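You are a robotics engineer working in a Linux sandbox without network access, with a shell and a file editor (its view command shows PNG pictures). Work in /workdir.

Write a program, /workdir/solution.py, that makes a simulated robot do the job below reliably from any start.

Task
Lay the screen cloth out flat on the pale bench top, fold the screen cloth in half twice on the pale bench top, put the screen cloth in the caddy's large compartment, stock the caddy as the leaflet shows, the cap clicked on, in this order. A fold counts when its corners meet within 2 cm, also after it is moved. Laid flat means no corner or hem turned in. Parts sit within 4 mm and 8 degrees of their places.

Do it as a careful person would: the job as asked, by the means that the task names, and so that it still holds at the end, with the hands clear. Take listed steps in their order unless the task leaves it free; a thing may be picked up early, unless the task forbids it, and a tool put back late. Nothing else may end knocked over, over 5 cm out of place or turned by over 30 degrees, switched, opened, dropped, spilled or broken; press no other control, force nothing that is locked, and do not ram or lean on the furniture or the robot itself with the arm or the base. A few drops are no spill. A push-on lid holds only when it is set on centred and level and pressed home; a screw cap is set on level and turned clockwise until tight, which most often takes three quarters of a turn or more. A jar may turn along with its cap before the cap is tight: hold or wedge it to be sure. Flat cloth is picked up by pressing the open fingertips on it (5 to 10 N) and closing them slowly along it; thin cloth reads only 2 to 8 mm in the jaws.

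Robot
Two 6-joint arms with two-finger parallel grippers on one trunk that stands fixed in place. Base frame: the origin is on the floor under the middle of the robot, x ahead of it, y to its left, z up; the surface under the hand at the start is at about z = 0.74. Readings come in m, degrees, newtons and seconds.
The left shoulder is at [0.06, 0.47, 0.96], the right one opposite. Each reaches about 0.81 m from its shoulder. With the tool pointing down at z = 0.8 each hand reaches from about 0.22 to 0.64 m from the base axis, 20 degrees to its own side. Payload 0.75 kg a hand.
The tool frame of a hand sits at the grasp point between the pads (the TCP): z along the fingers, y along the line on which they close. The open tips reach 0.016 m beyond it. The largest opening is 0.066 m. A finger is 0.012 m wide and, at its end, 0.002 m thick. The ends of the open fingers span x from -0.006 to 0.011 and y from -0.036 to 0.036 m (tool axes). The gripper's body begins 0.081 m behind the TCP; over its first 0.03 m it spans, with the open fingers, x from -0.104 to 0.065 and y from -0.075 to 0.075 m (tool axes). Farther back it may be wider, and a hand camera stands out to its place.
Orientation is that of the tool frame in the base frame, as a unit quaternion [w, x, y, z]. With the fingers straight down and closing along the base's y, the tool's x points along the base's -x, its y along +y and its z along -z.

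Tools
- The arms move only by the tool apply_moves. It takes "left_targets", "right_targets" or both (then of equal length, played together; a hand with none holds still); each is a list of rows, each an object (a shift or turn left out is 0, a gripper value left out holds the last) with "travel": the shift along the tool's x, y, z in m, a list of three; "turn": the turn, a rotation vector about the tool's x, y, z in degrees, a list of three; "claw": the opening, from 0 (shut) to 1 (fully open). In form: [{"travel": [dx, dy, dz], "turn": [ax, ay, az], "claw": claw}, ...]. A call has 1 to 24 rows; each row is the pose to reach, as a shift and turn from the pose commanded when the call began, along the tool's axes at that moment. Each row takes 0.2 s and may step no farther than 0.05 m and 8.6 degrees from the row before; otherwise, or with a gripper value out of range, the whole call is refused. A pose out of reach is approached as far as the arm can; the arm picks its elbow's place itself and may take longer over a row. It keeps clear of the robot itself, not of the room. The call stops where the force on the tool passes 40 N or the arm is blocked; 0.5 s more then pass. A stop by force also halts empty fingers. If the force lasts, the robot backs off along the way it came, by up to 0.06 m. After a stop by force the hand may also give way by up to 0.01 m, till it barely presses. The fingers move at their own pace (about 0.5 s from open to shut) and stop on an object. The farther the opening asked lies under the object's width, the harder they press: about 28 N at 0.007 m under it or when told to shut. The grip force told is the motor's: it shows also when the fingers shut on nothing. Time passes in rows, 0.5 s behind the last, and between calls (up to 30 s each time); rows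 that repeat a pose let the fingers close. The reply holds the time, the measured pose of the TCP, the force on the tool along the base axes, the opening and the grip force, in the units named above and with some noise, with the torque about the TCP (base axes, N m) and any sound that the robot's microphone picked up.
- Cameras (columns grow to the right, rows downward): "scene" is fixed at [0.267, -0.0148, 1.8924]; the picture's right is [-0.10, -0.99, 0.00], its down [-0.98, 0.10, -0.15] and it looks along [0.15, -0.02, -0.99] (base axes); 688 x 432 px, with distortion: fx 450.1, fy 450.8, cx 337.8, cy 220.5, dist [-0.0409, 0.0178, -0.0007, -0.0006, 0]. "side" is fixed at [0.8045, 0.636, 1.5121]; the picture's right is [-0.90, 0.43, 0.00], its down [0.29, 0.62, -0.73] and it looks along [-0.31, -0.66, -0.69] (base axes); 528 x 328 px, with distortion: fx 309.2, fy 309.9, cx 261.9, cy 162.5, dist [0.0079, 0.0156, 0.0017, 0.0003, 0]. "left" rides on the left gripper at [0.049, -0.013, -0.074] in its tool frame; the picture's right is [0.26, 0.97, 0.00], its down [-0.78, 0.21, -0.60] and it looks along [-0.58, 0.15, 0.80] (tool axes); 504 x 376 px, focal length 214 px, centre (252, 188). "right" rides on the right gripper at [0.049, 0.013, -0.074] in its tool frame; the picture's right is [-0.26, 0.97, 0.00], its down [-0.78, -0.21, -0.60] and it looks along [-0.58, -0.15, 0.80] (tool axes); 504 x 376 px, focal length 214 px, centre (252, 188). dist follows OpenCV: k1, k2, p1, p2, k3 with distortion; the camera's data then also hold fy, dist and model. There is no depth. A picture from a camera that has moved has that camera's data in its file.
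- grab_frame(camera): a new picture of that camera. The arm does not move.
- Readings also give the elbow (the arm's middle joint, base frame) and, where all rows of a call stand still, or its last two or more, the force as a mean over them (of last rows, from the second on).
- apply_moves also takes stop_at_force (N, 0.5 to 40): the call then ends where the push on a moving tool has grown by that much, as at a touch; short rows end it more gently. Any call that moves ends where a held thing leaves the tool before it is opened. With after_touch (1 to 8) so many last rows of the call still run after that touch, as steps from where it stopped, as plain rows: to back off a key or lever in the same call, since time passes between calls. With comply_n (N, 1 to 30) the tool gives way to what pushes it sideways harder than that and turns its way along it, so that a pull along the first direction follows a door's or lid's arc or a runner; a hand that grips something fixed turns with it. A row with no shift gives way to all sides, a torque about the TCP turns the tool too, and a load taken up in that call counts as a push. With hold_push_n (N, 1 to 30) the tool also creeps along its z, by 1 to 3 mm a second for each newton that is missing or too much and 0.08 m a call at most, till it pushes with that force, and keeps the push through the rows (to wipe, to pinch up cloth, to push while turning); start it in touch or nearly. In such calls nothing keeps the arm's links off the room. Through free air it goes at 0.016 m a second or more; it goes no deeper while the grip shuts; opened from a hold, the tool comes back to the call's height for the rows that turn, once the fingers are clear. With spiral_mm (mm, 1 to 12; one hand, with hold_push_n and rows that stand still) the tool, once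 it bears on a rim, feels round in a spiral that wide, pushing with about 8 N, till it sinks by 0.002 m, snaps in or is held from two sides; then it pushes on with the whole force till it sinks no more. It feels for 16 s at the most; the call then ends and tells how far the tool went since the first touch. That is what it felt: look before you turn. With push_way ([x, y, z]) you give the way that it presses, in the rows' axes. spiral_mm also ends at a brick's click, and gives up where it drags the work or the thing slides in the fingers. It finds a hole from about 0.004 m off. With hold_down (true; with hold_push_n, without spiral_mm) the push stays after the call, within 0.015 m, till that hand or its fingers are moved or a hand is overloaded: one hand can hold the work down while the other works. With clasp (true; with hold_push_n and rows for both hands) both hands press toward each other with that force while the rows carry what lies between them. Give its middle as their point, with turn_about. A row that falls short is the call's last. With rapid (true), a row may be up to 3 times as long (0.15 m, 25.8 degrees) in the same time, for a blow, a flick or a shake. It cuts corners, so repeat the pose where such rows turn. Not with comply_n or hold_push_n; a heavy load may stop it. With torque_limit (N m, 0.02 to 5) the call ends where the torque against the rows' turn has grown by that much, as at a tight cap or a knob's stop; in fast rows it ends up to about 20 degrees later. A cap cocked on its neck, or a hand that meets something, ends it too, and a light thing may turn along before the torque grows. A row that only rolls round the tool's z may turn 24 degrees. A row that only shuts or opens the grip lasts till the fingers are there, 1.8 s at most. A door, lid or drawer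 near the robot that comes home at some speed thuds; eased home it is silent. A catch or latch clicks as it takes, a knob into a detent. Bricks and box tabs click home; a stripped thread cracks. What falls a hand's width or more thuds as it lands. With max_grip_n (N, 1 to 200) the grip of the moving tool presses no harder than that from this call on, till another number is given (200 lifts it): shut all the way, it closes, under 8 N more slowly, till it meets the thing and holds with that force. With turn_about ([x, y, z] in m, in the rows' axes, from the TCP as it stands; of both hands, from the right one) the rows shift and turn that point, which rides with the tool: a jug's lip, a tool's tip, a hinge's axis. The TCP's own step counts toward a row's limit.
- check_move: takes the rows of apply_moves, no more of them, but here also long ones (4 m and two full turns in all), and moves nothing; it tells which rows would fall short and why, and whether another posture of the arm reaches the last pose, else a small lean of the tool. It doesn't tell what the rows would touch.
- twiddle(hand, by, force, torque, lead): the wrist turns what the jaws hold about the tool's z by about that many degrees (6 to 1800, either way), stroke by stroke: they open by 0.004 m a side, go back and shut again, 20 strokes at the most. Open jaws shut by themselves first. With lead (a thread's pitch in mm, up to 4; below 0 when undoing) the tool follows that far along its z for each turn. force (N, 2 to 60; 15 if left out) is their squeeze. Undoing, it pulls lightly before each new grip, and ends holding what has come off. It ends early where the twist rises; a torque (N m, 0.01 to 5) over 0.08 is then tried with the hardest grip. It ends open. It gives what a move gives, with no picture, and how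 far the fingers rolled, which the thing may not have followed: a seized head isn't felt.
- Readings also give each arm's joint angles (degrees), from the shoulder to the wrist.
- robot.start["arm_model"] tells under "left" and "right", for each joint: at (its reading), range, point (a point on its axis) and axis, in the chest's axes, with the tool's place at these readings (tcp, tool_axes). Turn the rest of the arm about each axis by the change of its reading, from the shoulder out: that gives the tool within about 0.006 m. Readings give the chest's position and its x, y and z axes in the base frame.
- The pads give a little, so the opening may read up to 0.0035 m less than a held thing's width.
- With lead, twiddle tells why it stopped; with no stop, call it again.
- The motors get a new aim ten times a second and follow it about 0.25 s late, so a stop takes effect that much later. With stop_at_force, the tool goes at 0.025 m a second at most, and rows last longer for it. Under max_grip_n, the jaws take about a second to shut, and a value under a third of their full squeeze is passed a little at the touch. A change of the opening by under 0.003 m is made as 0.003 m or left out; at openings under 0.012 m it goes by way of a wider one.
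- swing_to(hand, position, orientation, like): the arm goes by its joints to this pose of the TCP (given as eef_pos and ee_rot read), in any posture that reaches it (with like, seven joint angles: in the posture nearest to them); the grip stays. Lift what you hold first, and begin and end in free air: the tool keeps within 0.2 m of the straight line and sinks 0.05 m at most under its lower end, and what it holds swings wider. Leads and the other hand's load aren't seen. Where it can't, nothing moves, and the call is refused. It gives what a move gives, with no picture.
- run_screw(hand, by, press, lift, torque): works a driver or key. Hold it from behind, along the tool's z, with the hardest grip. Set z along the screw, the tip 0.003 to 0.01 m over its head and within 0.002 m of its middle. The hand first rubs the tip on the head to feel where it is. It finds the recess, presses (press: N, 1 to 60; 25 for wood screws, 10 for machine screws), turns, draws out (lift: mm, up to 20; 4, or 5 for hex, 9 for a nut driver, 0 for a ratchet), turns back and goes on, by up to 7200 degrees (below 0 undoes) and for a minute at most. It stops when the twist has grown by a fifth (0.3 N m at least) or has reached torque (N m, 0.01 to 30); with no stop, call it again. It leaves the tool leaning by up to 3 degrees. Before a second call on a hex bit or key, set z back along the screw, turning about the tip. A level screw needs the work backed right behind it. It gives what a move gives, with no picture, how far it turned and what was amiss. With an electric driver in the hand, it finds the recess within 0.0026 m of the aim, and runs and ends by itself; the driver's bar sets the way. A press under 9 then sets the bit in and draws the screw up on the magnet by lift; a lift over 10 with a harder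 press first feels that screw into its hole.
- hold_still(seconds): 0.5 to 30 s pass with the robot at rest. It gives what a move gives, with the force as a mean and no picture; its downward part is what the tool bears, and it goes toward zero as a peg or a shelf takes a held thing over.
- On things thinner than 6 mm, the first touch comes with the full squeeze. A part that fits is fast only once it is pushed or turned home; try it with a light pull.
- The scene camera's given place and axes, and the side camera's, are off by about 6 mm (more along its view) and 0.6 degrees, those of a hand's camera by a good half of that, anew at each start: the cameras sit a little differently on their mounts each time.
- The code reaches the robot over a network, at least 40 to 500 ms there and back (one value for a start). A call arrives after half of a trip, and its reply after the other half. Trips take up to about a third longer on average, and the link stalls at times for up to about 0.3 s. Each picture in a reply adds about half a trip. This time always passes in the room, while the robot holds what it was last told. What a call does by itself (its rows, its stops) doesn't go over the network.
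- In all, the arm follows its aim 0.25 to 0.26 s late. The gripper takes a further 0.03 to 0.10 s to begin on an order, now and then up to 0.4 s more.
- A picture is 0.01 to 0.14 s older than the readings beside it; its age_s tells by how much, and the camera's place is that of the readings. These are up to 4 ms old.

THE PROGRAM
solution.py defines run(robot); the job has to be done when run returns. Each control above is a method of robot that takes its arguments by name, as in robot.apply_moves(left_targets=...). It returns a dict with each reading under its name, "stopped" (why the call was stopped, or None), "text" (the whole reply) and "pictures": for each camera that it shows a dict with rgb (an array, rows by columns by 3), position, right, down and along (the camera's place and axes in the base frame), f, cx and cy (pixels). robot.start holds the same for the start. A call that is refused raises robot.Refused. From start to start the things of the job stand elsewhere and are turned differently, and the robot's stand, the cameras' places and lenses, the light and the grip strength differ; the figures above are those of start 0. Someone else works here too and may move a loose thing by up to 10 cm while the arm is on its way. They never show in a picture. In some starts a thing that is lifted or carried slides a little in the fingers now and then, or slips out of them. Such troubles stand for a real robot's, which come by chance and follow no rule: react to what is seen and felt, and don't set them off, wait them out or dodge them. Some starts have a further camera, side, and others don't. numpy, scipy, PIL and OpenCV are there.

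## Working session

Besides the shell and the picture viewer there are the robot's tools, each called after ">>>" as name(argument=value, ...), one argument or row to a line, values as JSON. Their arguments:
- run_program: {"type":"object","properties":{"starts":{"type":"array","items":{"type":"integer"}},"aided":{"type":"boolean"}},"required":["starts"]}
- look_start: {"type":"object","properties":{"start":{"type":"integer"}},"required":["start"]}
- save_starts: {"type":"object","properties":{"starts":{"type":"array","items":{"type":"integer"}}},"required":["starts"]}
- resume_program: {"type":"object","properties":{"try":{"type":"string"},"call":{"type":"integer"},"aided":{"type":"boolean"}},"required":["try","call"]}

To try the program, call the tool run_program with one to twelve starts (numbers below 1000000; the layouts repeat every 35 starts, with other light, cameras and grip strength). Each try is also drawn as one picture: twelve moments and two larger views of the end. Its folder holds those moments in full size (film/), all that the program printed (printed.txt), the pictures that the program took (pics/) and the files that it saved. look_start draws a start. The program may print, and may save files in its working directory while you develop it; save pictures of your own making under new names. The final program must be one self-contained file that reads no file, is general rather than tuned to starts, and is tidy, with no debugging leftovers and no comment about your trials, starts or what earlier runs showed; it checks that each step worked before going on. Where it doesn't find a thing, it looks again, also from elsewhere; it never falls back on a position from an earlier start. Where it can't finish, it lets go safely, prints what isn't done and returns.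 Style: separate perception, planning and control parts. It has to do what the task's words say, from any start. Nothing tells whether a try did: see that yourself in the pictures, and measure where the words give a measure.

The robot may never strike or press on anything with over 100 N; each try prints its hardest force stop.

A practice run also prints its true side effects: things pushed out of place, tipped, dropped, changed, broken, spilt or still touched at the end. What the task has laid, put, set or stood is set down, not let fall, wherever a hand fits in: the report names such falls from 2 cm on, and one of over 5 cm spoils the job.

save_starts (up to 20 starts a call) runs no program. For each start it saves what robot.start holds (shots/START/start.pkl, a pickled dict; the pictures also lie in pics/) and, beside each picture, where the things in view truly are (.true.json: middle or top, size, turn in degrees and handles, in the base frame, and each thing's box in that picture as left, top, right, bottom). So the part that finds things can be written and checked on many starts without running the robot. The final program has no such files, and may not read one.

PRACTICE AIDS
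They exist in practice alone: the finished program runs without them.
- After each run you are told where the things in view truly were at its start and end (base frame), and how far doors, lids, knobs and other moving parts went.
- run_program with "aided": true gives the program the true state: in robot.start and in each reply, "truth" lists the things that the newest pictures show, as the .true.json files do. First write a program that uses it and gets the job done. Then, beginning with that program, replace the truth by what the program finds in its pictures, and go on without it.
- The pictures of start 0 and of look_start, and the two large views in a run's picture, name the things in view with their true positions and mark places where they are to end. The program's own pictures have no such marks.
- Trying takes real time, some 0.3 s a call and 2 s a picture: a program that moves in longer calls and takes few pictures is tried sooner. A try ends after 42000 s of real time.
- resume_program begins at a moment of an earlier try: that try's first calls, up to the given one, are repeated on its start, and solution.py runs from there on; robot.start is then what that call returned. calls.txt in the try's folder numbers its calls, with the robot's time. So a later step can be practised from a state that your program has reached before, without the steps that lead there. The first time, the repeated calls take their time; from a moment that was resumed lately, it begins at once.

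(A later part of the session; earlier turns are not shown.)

```bash
cd /workdir; cat src/33_plan_cloth.py; cat src/22_cloth_view.py
```

```text
# ======================================================================================
# Planning: spreading the cloth
# ======================================================================================

DEEP_INSET, DEEP_OPENING = 0.052, 0.045       # of pinches that leave the hem beyond them flat
STROKE_INSETS = (0.006, 0.009, 0.003, 0.006)  # how far inside a corner's tip the finger comes down, stroke by stroke
HEM_GAP = CLOTH_SIDE - 0.024      # between two pinches at the ends of a hem
TOWARDS = {180 + turn: (turn / 25) ** 2 for turn in range(-40, 41, 10)}
AWAY = {turn: (turn / 25) ** 2 for turn in range(-40, 41, 10)}


def tip_spot(cloth, tip, ridge, slack, inset):
    return Spot(cloth.points[tip] - inset * cloth.outward(tip), ridge, slack)


def hem_spots(cloth, tips, deeper):
    """Spots by two tips. At a square corner the pinch lies close to the side, clear of the hem between them."""
    ends = cloth.points[list(tips)]
    full = np.array([cloth.full_corner(tip) for tip in tips])
    ends = np.where(length(full - ends)[:, None] < 0.009, (full + ends) / 2, ends)
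    along = unit(ends[1] - ends[0])
    inward = np.array([-along[1], along[0]]) * np.sign(np.cross(np.r_[along, 0], np.r_[cloth.middle - ends[0], 0])[2])
    spots = []
    for tip, end, way in zip(tips, ends, (along, -along)):
        spot = tip_spot(cloth, tip, heading(along), 75, 0.027 + deeper)
        square = end + (0.013 + deeper / 3) * way + (0.023 + deeper) * inward
        spots.append(replace(spot, place=square) if cloth.depth(square)[0] > 0.009 else spot)
    return spots


def tip_doubt(cloth, tip):
    """What speaks against a tip of the outline being one of the cloth's corners."""
    near, far = cloth.angles(0.018)[tip], cloth.angles(0.045)[tip]
    return (max(near - 105, 0) / 18) ** 2 + (max(far - 100, 0) / 22) ** 2


def tip_pairs(cloth, last_held):
    """Pairs of tips with what speaks against them: the ends of a hem are best, opposite corners next."""
    pairs = []
    for tips in itertools.combinations(cloth.tips()[:8], 2):
        ends = cloth.points[list(tips)]
        span = length(ends[1] - ends[0])
        hem = ((span - 0.287) / (0.022 if span > 0.287 else 0.04)) ** 2 + min((cloth.bulge(*tips) / 0.025) ** 2, 2.5)
        diagonal = 3.5 + ((span - 0.4) / 0.07) ** 2 + 10 * (cloth.share > 0.62)
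        held = (cdist(ends, last_held) < 0.06).any(1).sum()
        pairs.append((min(hem, diagonal) + sum(tip_doubt(cloth, tip) for tip in tips) + (0, 0.5, 8)[held], tips))
    return sorted(pairs, key=lambda pair: pair[0])


def plan_two_hands(errors, bench, last_held, deeper):
    """The best two pinches for stretching the cloth; or None. Deeper inside a corner they take its upper layer only."""
    cloth, solids = bench.cloth, bench.solids()
    best = (7.0 if cloth.share < 0.35 else 10.0 if cloth.share < 0.62 else 14.0, None)
    for cost, tips in tip_pairs(cloth, last_held):
        for order in (tips, tips[::-1]) if cost < best[0] else ():
            for grips in itertools.islice(pinch_pairs(errors, hem_spots(cloth, order, deeper), solids), 6):
                total = cost + 0.3 * sum(grip.cost for grip in grips.values())
                if total < best[0] and paths_clear(raising_bar(errors, bench, grips)[0], solids):
                    best = total, grips
    log('pairs', [(round(float(c), 1), mm(cloth.points[t[0]]), mm(cloth.points[t[1]])) for c, t in tip_pairs(cloth, last_held)[:3]], 'best %.1f' % best[0])  #D
    return best[1]


def raising_bar(errors, bench, grips):
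    """Paths that lift the cloth by two pinches and bring it before the robot, and the bar's key there."""
    key, twists = bar_between(grips, 0.035)
    top = np.array([bench.corner[0] / 2 + 0.31, bench.work_area().middle[1] / 2 + 0.05, BENCH_Z + 0.34, -90, key[4]])
    halfway = np.r_[0.6 * key[:2] + 0.2 * (bench.cloth.middle + top[:2]), BENCH_Z + 0.2, key[3:]]
    return bar_paths(errors, [key, halfway, top], twists), top


def plan_bar_lay(errors, bench, key, twists, trail, tilts=(0, 0)):
    """Paths that take a cloth that hangs from two hands down to the bench, and their heading; None if there are none."""
    best = np.inf, None
    for cost, end, way in trail.sites(bench, SIDES, key[4])[:30]:
        keys = trail.keys(end, way, wrap(way, 180) - 90, key[4])
        over = np.r_[keys[0, :2], max(keys[0, 2], min(key[2], keys[0, 2] + 0.03)), keys[0, 3:]]
        last = bar_paths(errors, keys[[-1, -1]], twists, tilts) if cost < best[0] else None
        cost += sum((path[-1].axes[2, 1] / 0.08) ** 2 for path in last.values()) if last else np.inf
        if cost < best[0] and paths_clear(paths := bar_paths(errors, [key, over, *keys], twists, tilts), bench.solids()):
            best = cost, (paths, way)
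            log('site', mm(end), way, 'cost %.1f' % cost)  #D
    return best[1]


def whole_hems(cloth, last_held):
    """The ends of the stretches of outline that look like whole hems, with what speaks against each; best first."""
    if cloth.share > 0.7:
        frame = cloth.frame()
        hems = [(frame[[k - 1, k]], 0.0) for k in range(4)]
    else:
        hems = [(cloth.points[list(tips)], 1 + sum(tip_doubt(cloth, tip) for tip in tips))
                for tips in itertools.combinations(cloth.tips()[:8], 2)]
    rated = []
    for ends, doubt in hems:
        doubt += ((length(ends[1] - ends[0]) - 0.29) / 0.015) ** 2 + ((np.minimum(cloth.depth(ends), 0) / 0.02) ** 2).sum()
        doubt += (abs(cloth.depth(np.linspace(*ends, 9)[2:-2])).max() / 0.012) ** 2
        rated.append((doubt + 3.0 * (cdist(ends, last_held) < 0.09).any(1).all(), ends))
    return sorted(rated, key=lambda hem: hem[0])


def deep_spots(cloth, ends, tries):
    """Spots by the two sides, so far inside a hem that a flap of cloth is left beyond the fingers."""
    along = unit(ends[1] - ends[0])
    inward = unit(cloth.middle - ends[0] - along * (along @ (cloth.middle - ends[0])))
    spots = []
    for end, way in zip(ends, (along, -along)):
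        places = end + (DEEP_INSET + 0.003 * tries) * inward + np.arange(-0.02, 0.06, 0.002)[:, None] * way
        inside = np.min([cloth.depth(places + off * inward) for off in (-0.02, 0, 0.02)], axis=0) > 0.015 + 0.004 * tries
        spots += [Spot(place, heading(along), 15, DEEP_OPENING) for place in places[inside][:1]]
    return spots


def plan_deep_hold(errors, bench, last_held, tries):
    """Pinches well inside a hem that lies out whole; or None."""
    best, solids = (5.0, None), bench.solids()
    for doubt, ends in whole_hems(bench.cloth, last_held):
        spots = deep_spots(bench.cloth, ends, tries) if doubt < best[0] else []
        for order in (spots, spots[::-1]) if len(spots) == 2 else ():
            for grips in itertools.islice(pinch_pairs(errors, order, solids), 6):
                cost = doubt + 0.5 * sum(grip.cost for grip in grips.values())
                if cost < best[0] and paths_clear(raising_bar(errors, bench, grips)[0], solids):
                    best = cost, grips
    log('hems', [(round(float(c), 1), mm(e.mean(0))) for c, e in whole_hems(bench.cloth, last_held)[:4]], 'best %.1f' % best[0])  #D
    return best[1]


def presses_at(errors, bench, rim, inward, shift):
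    """The ways for shut fingers to press on the cloth just inside a point of its rim and shift it, best first."""
    places = rim + np.arange(0.02, 0.1, 0.004)[:, None] * inward
    found, solids = [], bench.solids()
    for place in places[bench.cloth.depth(places) > 0.017][:7:3]:
        for turn in (0, -40, 40, -80, 80) if len(found) < 3 else ():
            yaw = heading(place - SHOULDER[errors.side][:2]) + turn
            tilt = max(level_tilt(errors.side, at_height(at, BENCH_Z - 0.005), yaw) for at in (place, place + shift))
            options = (Pinch(place, yaw, tilt + more, 0.0, ((tilt + more) / 30) ** 2 + (length(place - rim) / 0.04) ** 2 + (turn / 200) ** 2)
                       for more in (0, 15, -15))
            found += itertools.islice((press for press in options if press.possible(errors, solids)
                                       and replace(press, place=place + shift).possible(errors, solids)), 1)
    return sorted(found, key=lambda press: press.cost)


def plan_draw(errors, bench, options):
    """The best of some options (cost, two points of the rim, the ways in from them, their shifts): its points,
    and the hands' presses and shifts; or None."""
    best = np.inf, None
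    for (cost, *ends), order in itertools.product(sorted(options, key=lambda option: option[0]), (1, -1)):
        ways = [presses_at(errors[side], bench, *end) if cost < best[0] else [] for side, *end in zip(SIDES[::order], *ends)]
        for pair in itertools.product(*ways):
            total, presses = cost + pair[0].cost + pair[1].cost, dict(zip(SIDES[::order], pair))
            if total < best[0] and both_fit(errors, presses):
                best = total, (ends[0], presses, dict(zip(SIDES[::order], ends[2])))
    return best[1]


def slack_lines(cloth):
    """Lines across the cloth that are too short, each with its lack. A pull along the weave cannot do harm,
    but a diagonal must not be drawn longer than the weave allows, or it rises in a ridge."""
    frame, weave = cloth.frame(), cloth.weave()
    spans = length(weave[:, :, 1] - weave[:, :, 0])
    diagonal = length(np.minimum(spans.max(1), CLOTH_SIDE - 0.002))
    lines = [(ends, CLOTH_SIDE - span) for ends, span in zip(weave.reshape(-1, 2, 2), spans.flat) if span < CLOTH_SIDE - 0.009]
    return lines + [(ends, min(lack, 0.06)) for ends in (frame[::2], frame[1::2]) if (lack := diagonal - length(ends[1] - ends[0])) > 0.006]


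def plan_pull(errors, bench, in_vain):
    """How to pull the cloth taut along a slack line, unless such a line has been pulled in vain; or None."""
    options = []
    for (ends, lack), share in itertools.product(slack_lines(bench.cloth), (0.5, 0.3, 0.7, 0.1, 0.9)):
        inward = unit(ends[::-1] - ends)
        shifts = -inward * (lack * np.array([[share], [1 - share]]) + 0.01)
        cramped = ((np.maximum(0.02 - room_at(bench, ends + shifts), 0) / 0.015) ** 2).sum()
        if all(abs(inward[0] @ unit(other[1] - other[0])) < 0.9 for other in in_vain):
            options.append((cramped + abs(share - 0.5) - lack / 0.008, ends, inward, shifts))
    log('slack', [(mm(e.mean(0)), round(float(heading(e[1] - e[0]))), round(1000 * l)) for e, l in slack_lines(bench.cloth)])  #D
    return plan_draw(errors, bench, options)


def plan_fold_pull(errors, bench):
    """How to pull the doubled cloth taut along its fold; None if it is taut or there is no way."""
    ways = heading(bench.fold_faces) + np.array([-45, 45])
    ends = np.array([bench.cloth.corner_towards(direction(way))[0] for way in ways])
    lack = CLOTH_SIDE - length(ends[1] - ends[0])
    return plan_draw(errors, bench, [(0, ends, -direction(ways).T, unit(ends - ends[::-1]) * (lack / 2 + 0.008))] if lack > 0.008 else [])


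def pinning(grip, pin, outward, opening, lift):
    """The pose in which one fingertip is on the cloth at pin, and the other so far outwards and so high above it."""
    dip = np.degrees(np.arcsin(lift / opening))
    return replace(grip, place=pin + opening / 2 * outward).dipping(heading(-outward), dip).above(lift / 2)


def plan_stroke(errors, bench, corner, inset, arch):
    """How to take the curl out of a corner. One finger pins the cloth; the other sweeps out over the corner, comes down
    just inside its tip, and bends it into so narrow an arch and back. Give the hand, its first grip, its poses and openings; or None."""
    outward, solids = unit(corner - bench.cloth.middle), bench.solids()
    width = np.clip(0.004 - 2 * bench.cloth.depth(corner)[0], 0.034, 0.058)
    pin, options = corner - (width + inset) * outward, []
    openings = np.r_[0.006 + (width - 0.006) * eased(9), [width] * 4, np.interp(range(1, 12), (0, 5, 6, 11), (width, arch, arch, width))]
    lifts = np.r_[np.minimum(0.2 * openings[:9], 0.0065), np.linspace(0.005, 0, 3), [0] * 12]
    for side in SIDES:
        for grip in pinches(errors[side], Spot(pin + width / 2 * outward, heading(outward) + 90, 30, width), solids):
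            start = replace(grip, place=pin + 0.003 * outward, opening=0.006).dipping(heading(-outward), 11.5)
            if start.possible(errors[side], solids):
                options.append((side, start, [pinning(grip, pin, outward, *row) for row in zip(openings, lifts)], openings))
    return min(options, key=lambda option: option[1].cost, default=None)


def plan_peek(errors, bench, corner):
    """How to bring a hand's camera low over the cloth, looking out across a corner: the hand, its heading,
    and its poses above and below; or None."""
    options = []
    for turn, side, height in itertools.product((0, -15, 15), SIDES, (0.065, 0.095)):
        yaw = heading(corner - bench.cloth.middle) + turn
        poses = hand_path(errors[side], [[*(corner - 0.085 * direction(yaw)), z, yaw, 32] for z in (SAFE_Z, BENCH_Z + height)])
        if poses and clearance(hand_balls(poses[1], FULL_OPENING), bench.solids()) > 0.005:
            twist = wrap(yaw - heading(corner - SHOULDER[side][:2]))
            cost = abs(slant(poses[1].point(CAMERA_PLACE[side]), corner, yaw) - 1.5) + abs(poses[1].axes[2, 1]) + abs(turn) / 50 + abs(twist) / 400
            options += [(cost, (side, yaw, *poses))] if cost < 1.2 else []
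    return min(options, key=lambda option: option[0], default=(0, None))[1]


def plan_slide(errors, bench):
    """How to draw a flat cloth by its leading hem to where it has more room; or None."""
    frame, options = bench.cloth.frame(), []
    room = lambda shift: min(room_at(bench, bench.cloth.points + shift).min(), 0.015)
    for k, turn, way in itertools.product(range(4), (-45, 0, 45), (0.015, 0.03, 0.045)):
        corners = frame[[k - 1, k]]
        ahead = direction(heading(corners.mean(0) - bench.cloth.middle) + turn)
        if room(way * ahead) > room(0) + 0.005:
            options.append(((0.015 - room(way * ahead)) / 0.002 + abs(turn) / 45 + way / 0.03,
                            corners, unit(bench.cloth.middle - corners), np.array([(way + 0.008) * ahead] * 2)))
    return plan_draw(errors, bench, options)


def sheet_shape(gap, hang, ahead=0.035):
    """The outline of a cloth that trails behind a bar: a triangle behind a long bar, else a rectangle."""
    half = gap / 2 + 0.012
    back = 0.03 if gap > 0.33 else half
    return [(ahead, half), (-hang, back), (-hang, -back), (ahead, -half)]


def on_floor(bench, spot):
    """The spot, raised if it lies in the caddy or on the tray."""
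    return replace(spot, floor=BENCH_Z + 2 * LINING * (bench.floor_at(spot.place) > BENCH_Z))


def inner_spots(bench):
    """Spots well inside a cloth whose tips no hand can get at."""
    cloth = bench.cloth
    places = np.vstack([cloth.middle, (cloth.middle + cloth.points[::len(cloth.points) // 6]) / 2])
    return [on_floor(bench, Spot(place, 0, 90, 0.045)) for place in places[(cloth.depth(places) > 0.015) & (bench.floor_at(places) > 0)]]


def plan_one_hand(errors, bench, last_held, tries):
    """A pinch at a tip, and a path that lets the cloth hang from it and lays it out as a strip; or None."""
    cloth, solids, options = bench.cloth, bench.solids(), []
    tips = cloth.tips(widest=170)
    for tip, side in itertools.product(tips[:8], SIDES):
        spot = on_floor(bench, tip_spot(cloth, tip, heading(cloth.outward(tip)), 60, 0.025 + 0.006 * min(tries, 3)))
        held_before = (length(last_held - spot.place) < 0.04).sum()
        merit = length(cloth.points[tip] - cloth.middle) / 0.05 - tip_doubt(cloth, tip) - 3 * held_before
        options += [(0.3 * grip.cost - merit, side, grip) for grip in pinches(errors[side], spot, solids)[:3]]
    for spot, side in itertools.product(inner_spots(bench) if not options else (), SIDES):
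        options += [(grip.cost, side, grip) for grip in pinches(errors[side], spot, solids)[:1]]
    hang = 0.385
    for _, side, grip in sorted(options, key=lambda option: option[0]):
        trail = Trail(paying_out(hang, 0.012), [(0.02, 0), (-0.25, 0.07), (-hang, 0), (-0.25, -0.07)],
                      {-MIRROR[side] * way: ((way - 70) / 25) ** 2 for way in range(30, 101, 10)})
        for _, end, way in trail.sites(bench, [side])[:12]:
            top = at_height(cloth.middle, BENCH_Z + hang + 0.13)
            yaw = heading(end - SHOULDER[side][:2]) if abs(wrap(grip.yaw - heading(top - SHOULDER[side]))) < 100 else grip.yaw
            keys = trail.keys(end, way, yaw, 0)
            rising = [grip.key(0.035), grip.key(0.09), [*(grip.place + top[:2]) / 2, BENCH_Z + 0.2, grip.yaw, 0], [*top, yaw, 0],
                      [*(keys[0, :2] + top[:2]) / 2, top[2] - 0.02, yaw, 0]]
            paths = {side: hand_path(errors[side], filled_in([*rising, *keys]))}
            if paths_clear(paths, solids):
                log('strip', side, mm(grip.place), round(grip.yaw), grip.tilt, mm(end), way)  #D
                return {side: grip}, paths
    return None


# ======================================================================================
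# Perception: the cloth's outline
# ======================================================================================

CLOTH_SIDE = 0.294
CLOTH_Z = BENCH_Z + 0.002
CURL, TUCK = 0.004, 0.02          # the leeway for a corner that curls, and for one that is turned in
SHADOW = 0.3                      # the logarithm of how much darker the cloth is under a corner that is turned over


def yellowness(view):
    """How much less blue than the bench top each warm pixel is: 0 on the wood, up to 0.6 on the cloth."""
    if "yellow" not in view.cache:
        tint = tints(view)
        warm = (tint[..., 0] > -0.16) & (tint[..., 0] < 0.24) & (tint[..., 2] > -1.3)
        view.cache["yellow"] = (1 - np.exp(-tint[..., 1])) * warm
    return view.cache["yellow"]


def cloth_mask(view, grid, z=CLOTH_Z):
    """The cloth on a map. Its sheen makes some folds pale, so the border is set by the yellow next to it."""
    yellow = remap(yellowness(view), grid.pixels(view, z))
    pixel = (view.pose.place[2] - z) / view.focal[0] / grid.cell
    rough = yellow > 0.13
    mask = shrink(rough, 2.2 * pixel) | (rough & (yellow > 0.5 * cv2.dilate(yellow, disc(2.5 * pixel))))
    return grow(shrink(mask, 0.002 / grid.cell), 0.002 / grid.cell), yellow


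def polygon_area(points):
    x, y = points.T
    return 0.5 * float(x @ np.roll(y, -1) - y @ np.roll(x, -1))


def resampled(ring, step):
    """Evenly spaced points along a closed line."""
    ring = np.vstack([ring, ring[:1]])
    way = np.r_[0, np.cumsum(length(np.diff(ring, axis=0)))]
    marks = np.linspace(0, way[-1], max(int(way[-1] / step), 8), endpoint=False)
    return np.stack([np.interp(marks, way, ring[:, k]) for k in range(2)], -1)


def crossing(*lines):
    """Where the straight lines through two sets of points meet."""
    normals = np.array([np.linalg.svd(points - points.mean(0))[2][1] for points in lines])
    return np.linalg.lstsq(normals, [normal @ points.mean(0) for normal, points in zip(normals, lines)], rcond=None)[0]


class Outline:
    """The cloth's outline on the bench, anticlockwise."""
    STEP = 0.002

    def __init__(self, points):
        self.points = resampled(points if polygon_area(points) > 0 else points[::-1], self.STEP)
        self.area = polygon_area(self.points)
        self.share = self.area / CLOTH_SIDE ** 2
        moments = cv2.moments(self.points.astype(np.float32) * 1000)
        self.middle = np.array([moments["m10"], moments["m01"]]) / moments["m00"] / 1000

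    def along(self, index, way):
        """The point so far along the outline from the point with that index."""
        return self.points[(index + int(round(way / self.STEP))) % len(self.points)]

    def depth(self, points):
        """How far inside the outline each point lies; negative outside."""
        ring = (self.points * 1000).astype(np.float32)
        return np.array([cv2.pointPolygonTest(ring, (float(x), float(y)), True)
                         for x, y in np.atleast_2d(points)[:, :2] * 1000]) / 1000

    def angles(self, span):
        """The inner angle at each point, between the points span before and behind it."""
        index = np.arange(len(self.points))
        back, ahead = self.along(index, -span) - self.points, self.along(index, span) - self.points
        return np.degrees(np.arctan2(ahead[:, 0] * back[:, 1] - ahead[:, 1] * back[:, 0], (back * ahead).sum(1))) % 360

    def tips(self, span=0.03, widest=135):
        """The indices of the outline's sharp points, sharpest first."""
        angles, reach = self.angles(span), int(span / self.STEP)
        around_each = np.min([np.roll(angles, shift) for shift in range(-reach, reach + 1)], axis=0)
        return sorted(np.flatnonzero((angles <= around_each) & (angles < widest)), key=lambda i: angles[i])

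    def outward(self, index, span=0.03):
        """The direction in which the outline points at a tip, or faces on an edge."""
        chord = unit(self.points[index] - self.along(index, -span)) + unit(self.along(index, span) - self.points[index])
        return unit([chord[1], -chord[0]])

    def bulge(self, first, second):
        """How far the outline strays from the straight line between two of its points, on the straighter side."""
        low, high = sorted((first, second))
        along = unit(self.points[high] - self.points[low])
        off = abs((self.points - self.points[low]) @ [-along[1], along[0]])
        return float(min(off[low:high + 1].max(), np.r_[off[high:], off[:low + 1]].max()))

    def corners(self):
        """The indices of the four points that lie farthest into the corners of the smallest box round the outline."""
        angle = cv2.minAreaRect(self.points.astype(np.float32) * 1000)[2]
        return [int((self.points @ direction(angle + 45 + 90 * k)).argmax()) for k in range(4)]

    def box(self):
        """The width and the length of the smallest box round the outline."""
        return np.sort(cv2.minAreaRect(self.points.astype(np.float32) * 1000)[1]) / 1000

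    def spread(self, way):
        """How widely the outline is spread in a direction."""
        return float(np.std(self.points @ way))

    def stretch(self, index, first, last):
        """The points from so far to so far along the outline from the point with that index."""
        return self.points[(index + np.arange(int(first / self.STEP), int(last / self.STEP) + 1)) % len(self.points)]

    def full_corner(self, index, near=0.035, far=0.09):
        """Where the straight stretches of outline before and behind a corner would meet."""
        return crossing(self.stretch(index, -far, -near), self.stretch(index, near, far))

    def frame(self):
        """The corners of the four straight lines through the middles of the sides."""
        corners, count = self.corners(), len(self.points)
        spans = [(after - index) % count * self.STEP for index, after in zip(corners, np.roll(corners, -1))]
        sides = [self.stretch(index, 0.17 * span, 0.83 * span) for index, span in zip(corners, spans)]
        return np.array([crossing(sides[k - 1], sides[k]) for k in range(4)])

    def weave(self):
        """The ends of five lines from side to side, in each of the two directions of the weave."""
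        frame, lines = self.frame(), []
        for a, b, c, d in (frame, np.roll(frame, 1, 0)):
            for ends in np.linspace([a, d], [b, c], 11)[1::2]:
                lines.append(ends + self.depth(ends)[:, None] * unit(ends - ends[::-1]))
        return np.reshape(lines, (2, 5, 2, 2))

    def side_facing(self, way):
        """The middle of the side that faces a direction, and the way in from there."""
        frame = self.frame()
        sides = [((frame[k] + frame[k - 1]) / 2, direction(heading(frame[k] - frame[k - 1]) + 90)) for k in range(4)]
        return min(sides, key=lambda side: side[1] @ way)

    def full_corners(self):
        return np.array([self.full_corner(index) for index in self.corners()])

    def corner_towards(self, way):
        """The corner that lies farthest in a direction, and by how much the cloth falls short of it."""
        corner = max(self.full_corners(), key=lambda corner: corner @ way)
        return corner, -self.depth(corner)[0]

    def sides(self):
        """The lengths of the sides between those corners, and how far the outline strays from each."""
        corners = self.corners()
        pairs = list(zip(corners, corners[1:] + corners[:1]))
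        return np.array([(length(self.points[a] - self.points[b]), self.bulge(a, b)) for a, b in pairs]).T


def lies_flat(cloth, leeway=0.0):
    """Whether the outline is that of the whole square, with all its hems out and its corners short by the leeway at most."""
    corners = cloth.full_corners()
    return (cloth.share > 0.93 and length(corners - np.roll(corners, 1, 0)).min() > CLOTH_SIDE - 0.017
            and cloth.depth(corners).min() > -0.0085 - leeway and cloth.sides()[1].max() < 0.012 + leeway)


def lies_folded(cloth, folds, leeway=0.0):
    """Whether the outline is that of the square folded in half so often; a layer that is out of line widens or skews it."""
    size, corners = np.array([CLOTH_SIDE / 2, CLOTH_SIDE / folds]), cloth.full_corners()
    sides = np.sort(length(corners - np.roll(corners, 1, 0))) - np.repeat(size, 2)
    diagonal = length(corners[:2] - corners[2:]).max() - length(size)
    most = (0.009, 0.0085)[folds - 1] + leeway
    return (-0.014 - leeway < sides.min() and sides.max() < most and -0.004 - leeway < diagonal < most - 0.0005
            and cloth.depth(corners).min() > -most - 0.0025 and abs(cloth.share * 2 ** folds - 1) < 0.076 / folds + 8 * leeway)


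def see_cloth(view, floor_at, z=CLOTH_Z):
    """The outline of the largest yellow patch on the bench, or None."""
    grid = Grid(np.array([0.1, -0.75]), np.array([0.9, 0.65]), 0.001)
    mask, yellow = cloth_mask(view, grid, z)
    patches = [patch for patch in blobs(mask, smallest=6000)
               if np.percentile(yellow[patch], 90) > 0.25 and (floor_at(grid.xy[patch]) > 0).mean() > 0.6]
    if not patches:
        return None
    ring = max(cv2.findContours(patches[0].astype(np.uint8), cv2.RETR_EXTERNAL, cv2.CHAIN_APPROX_NONE)[0], key=len)
    return Outline(grid.place(ring[:, 0, ::-1].astype(float)))


def slant(camera, place, way):
    """How far a camera's line of sight to a place on the cloth runs towards a heading for each metre that it falls."""
    return (place - camera[:2]) @ direction(way) / (camera[2] - CLOTH_Z)


@dataclass
class Curl:
    """How a corner of the cloth lies. One that is tucked under is neither pointed nor shaded."""
    rise: float = 0.0           # above the bench
    pointed: bool = False       # it stands up with its tip
    shaded: bool = False        # its tip leans back over the cloth
    dimness: float = 0.0        # of its very tip, which is darker the steeper it stands

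    @property
    def top_rise(self):
        """The rise of the top one of several corners. If it is steep it is drawn in, and those below hide that from above."""
        return self.rise + 0.03 * max(self.dimness, 0)


def see_curl(views, corner, way):
    """The more aslant of two views shows a corner that stands up as jutting out farther towards a heading."""
    along, across = np.mgrid[-0.04:0.05:0.0005, -0.036:0.036:0.001]
    places = at_height(corner + np.dstack([along, across]) @ rot_z(way)[:2, :2].T, CLOTH_Z)
    cloths = [blobs((sample(yellowness(view), view.project(places)) > 0.15) | (along < -0.035))[0] for view in views]
    edges = np.where(cloths, along, along[0]).max(1)
    juts = edges.max(1)
    slants = [slant(view.pose.place, corner + jut * direction(way), way) for view, jut in zip(views, juts)]
    beside = edges[1].take(edges[1].argmax() + np.array([-16, 16]), mode="clip")
    light = sample(tints(views[1])[..., 2], views[1].project(places))
    near = light[shrink(cloths[1], 1.5) & (np.hypot(along, across) < 0.042)]
    tip = light[cloths[1] & (np.hypot(along - juts[1], across - across[0, edges[1].argmax()]) < 0.005)]
    return Curl(0.003 + (juts[1] - juts[0]) / (slants[1] - slants[0]), beside.max() < juts[1] - 0.011,
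                np.median(near) - near.min() > SHADOW, np.median(near) - tip.mean())


def hem_ends(light):
    """How clearly a hem, beyond which it is darker along the first axis, runs up to each cell along the second."""
    fall = np.clip(ndimage.gaussian_filter(light, (3.5, 1), (1, 0)) - ndimage.gaussian_filter(light, 1, (1, 0)), 0, 0.03)
    return np.max([np.mean([ndimage.shift(fall, (skew * back, back), order=1) for back in range(1, 20, 2)], axis=0)
                   for skew in np.linspace(-0.3, 0.3, 9)], axis=0)


def see_spread(view, corner, way):
    """How far apart a view from above shows the corners of the layers, which point towards a heading."""
    offsets = np.dstack(np.mgrid[-0.07:0.03:0.001, -0.07:0.03:0.001])
    pixels = view.project(at_height(corner + offsets @ rot_z(way - 45)[:2, :2].T, CLOTH_Z + 0.01))
    light = sample(tints(view)[..., 2], pixels)
    light -= np.median(light[:40, :40])
    cloth = blobs((sample(yellowness(view), pixels) > 0.15) & (light > -0.8) | (offsets < -0.035).all(-1))[0]
    light = np.where(cloth, light, -0.9)
    tips = offsets[cloth & (np.minimum(hem_ends(light), hem_ends(light.T).T) > 0.0145) & (offsets > -0.035).all(-1)]
    return cdist(tips, tips).max(initial=0) - 0.0025
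```

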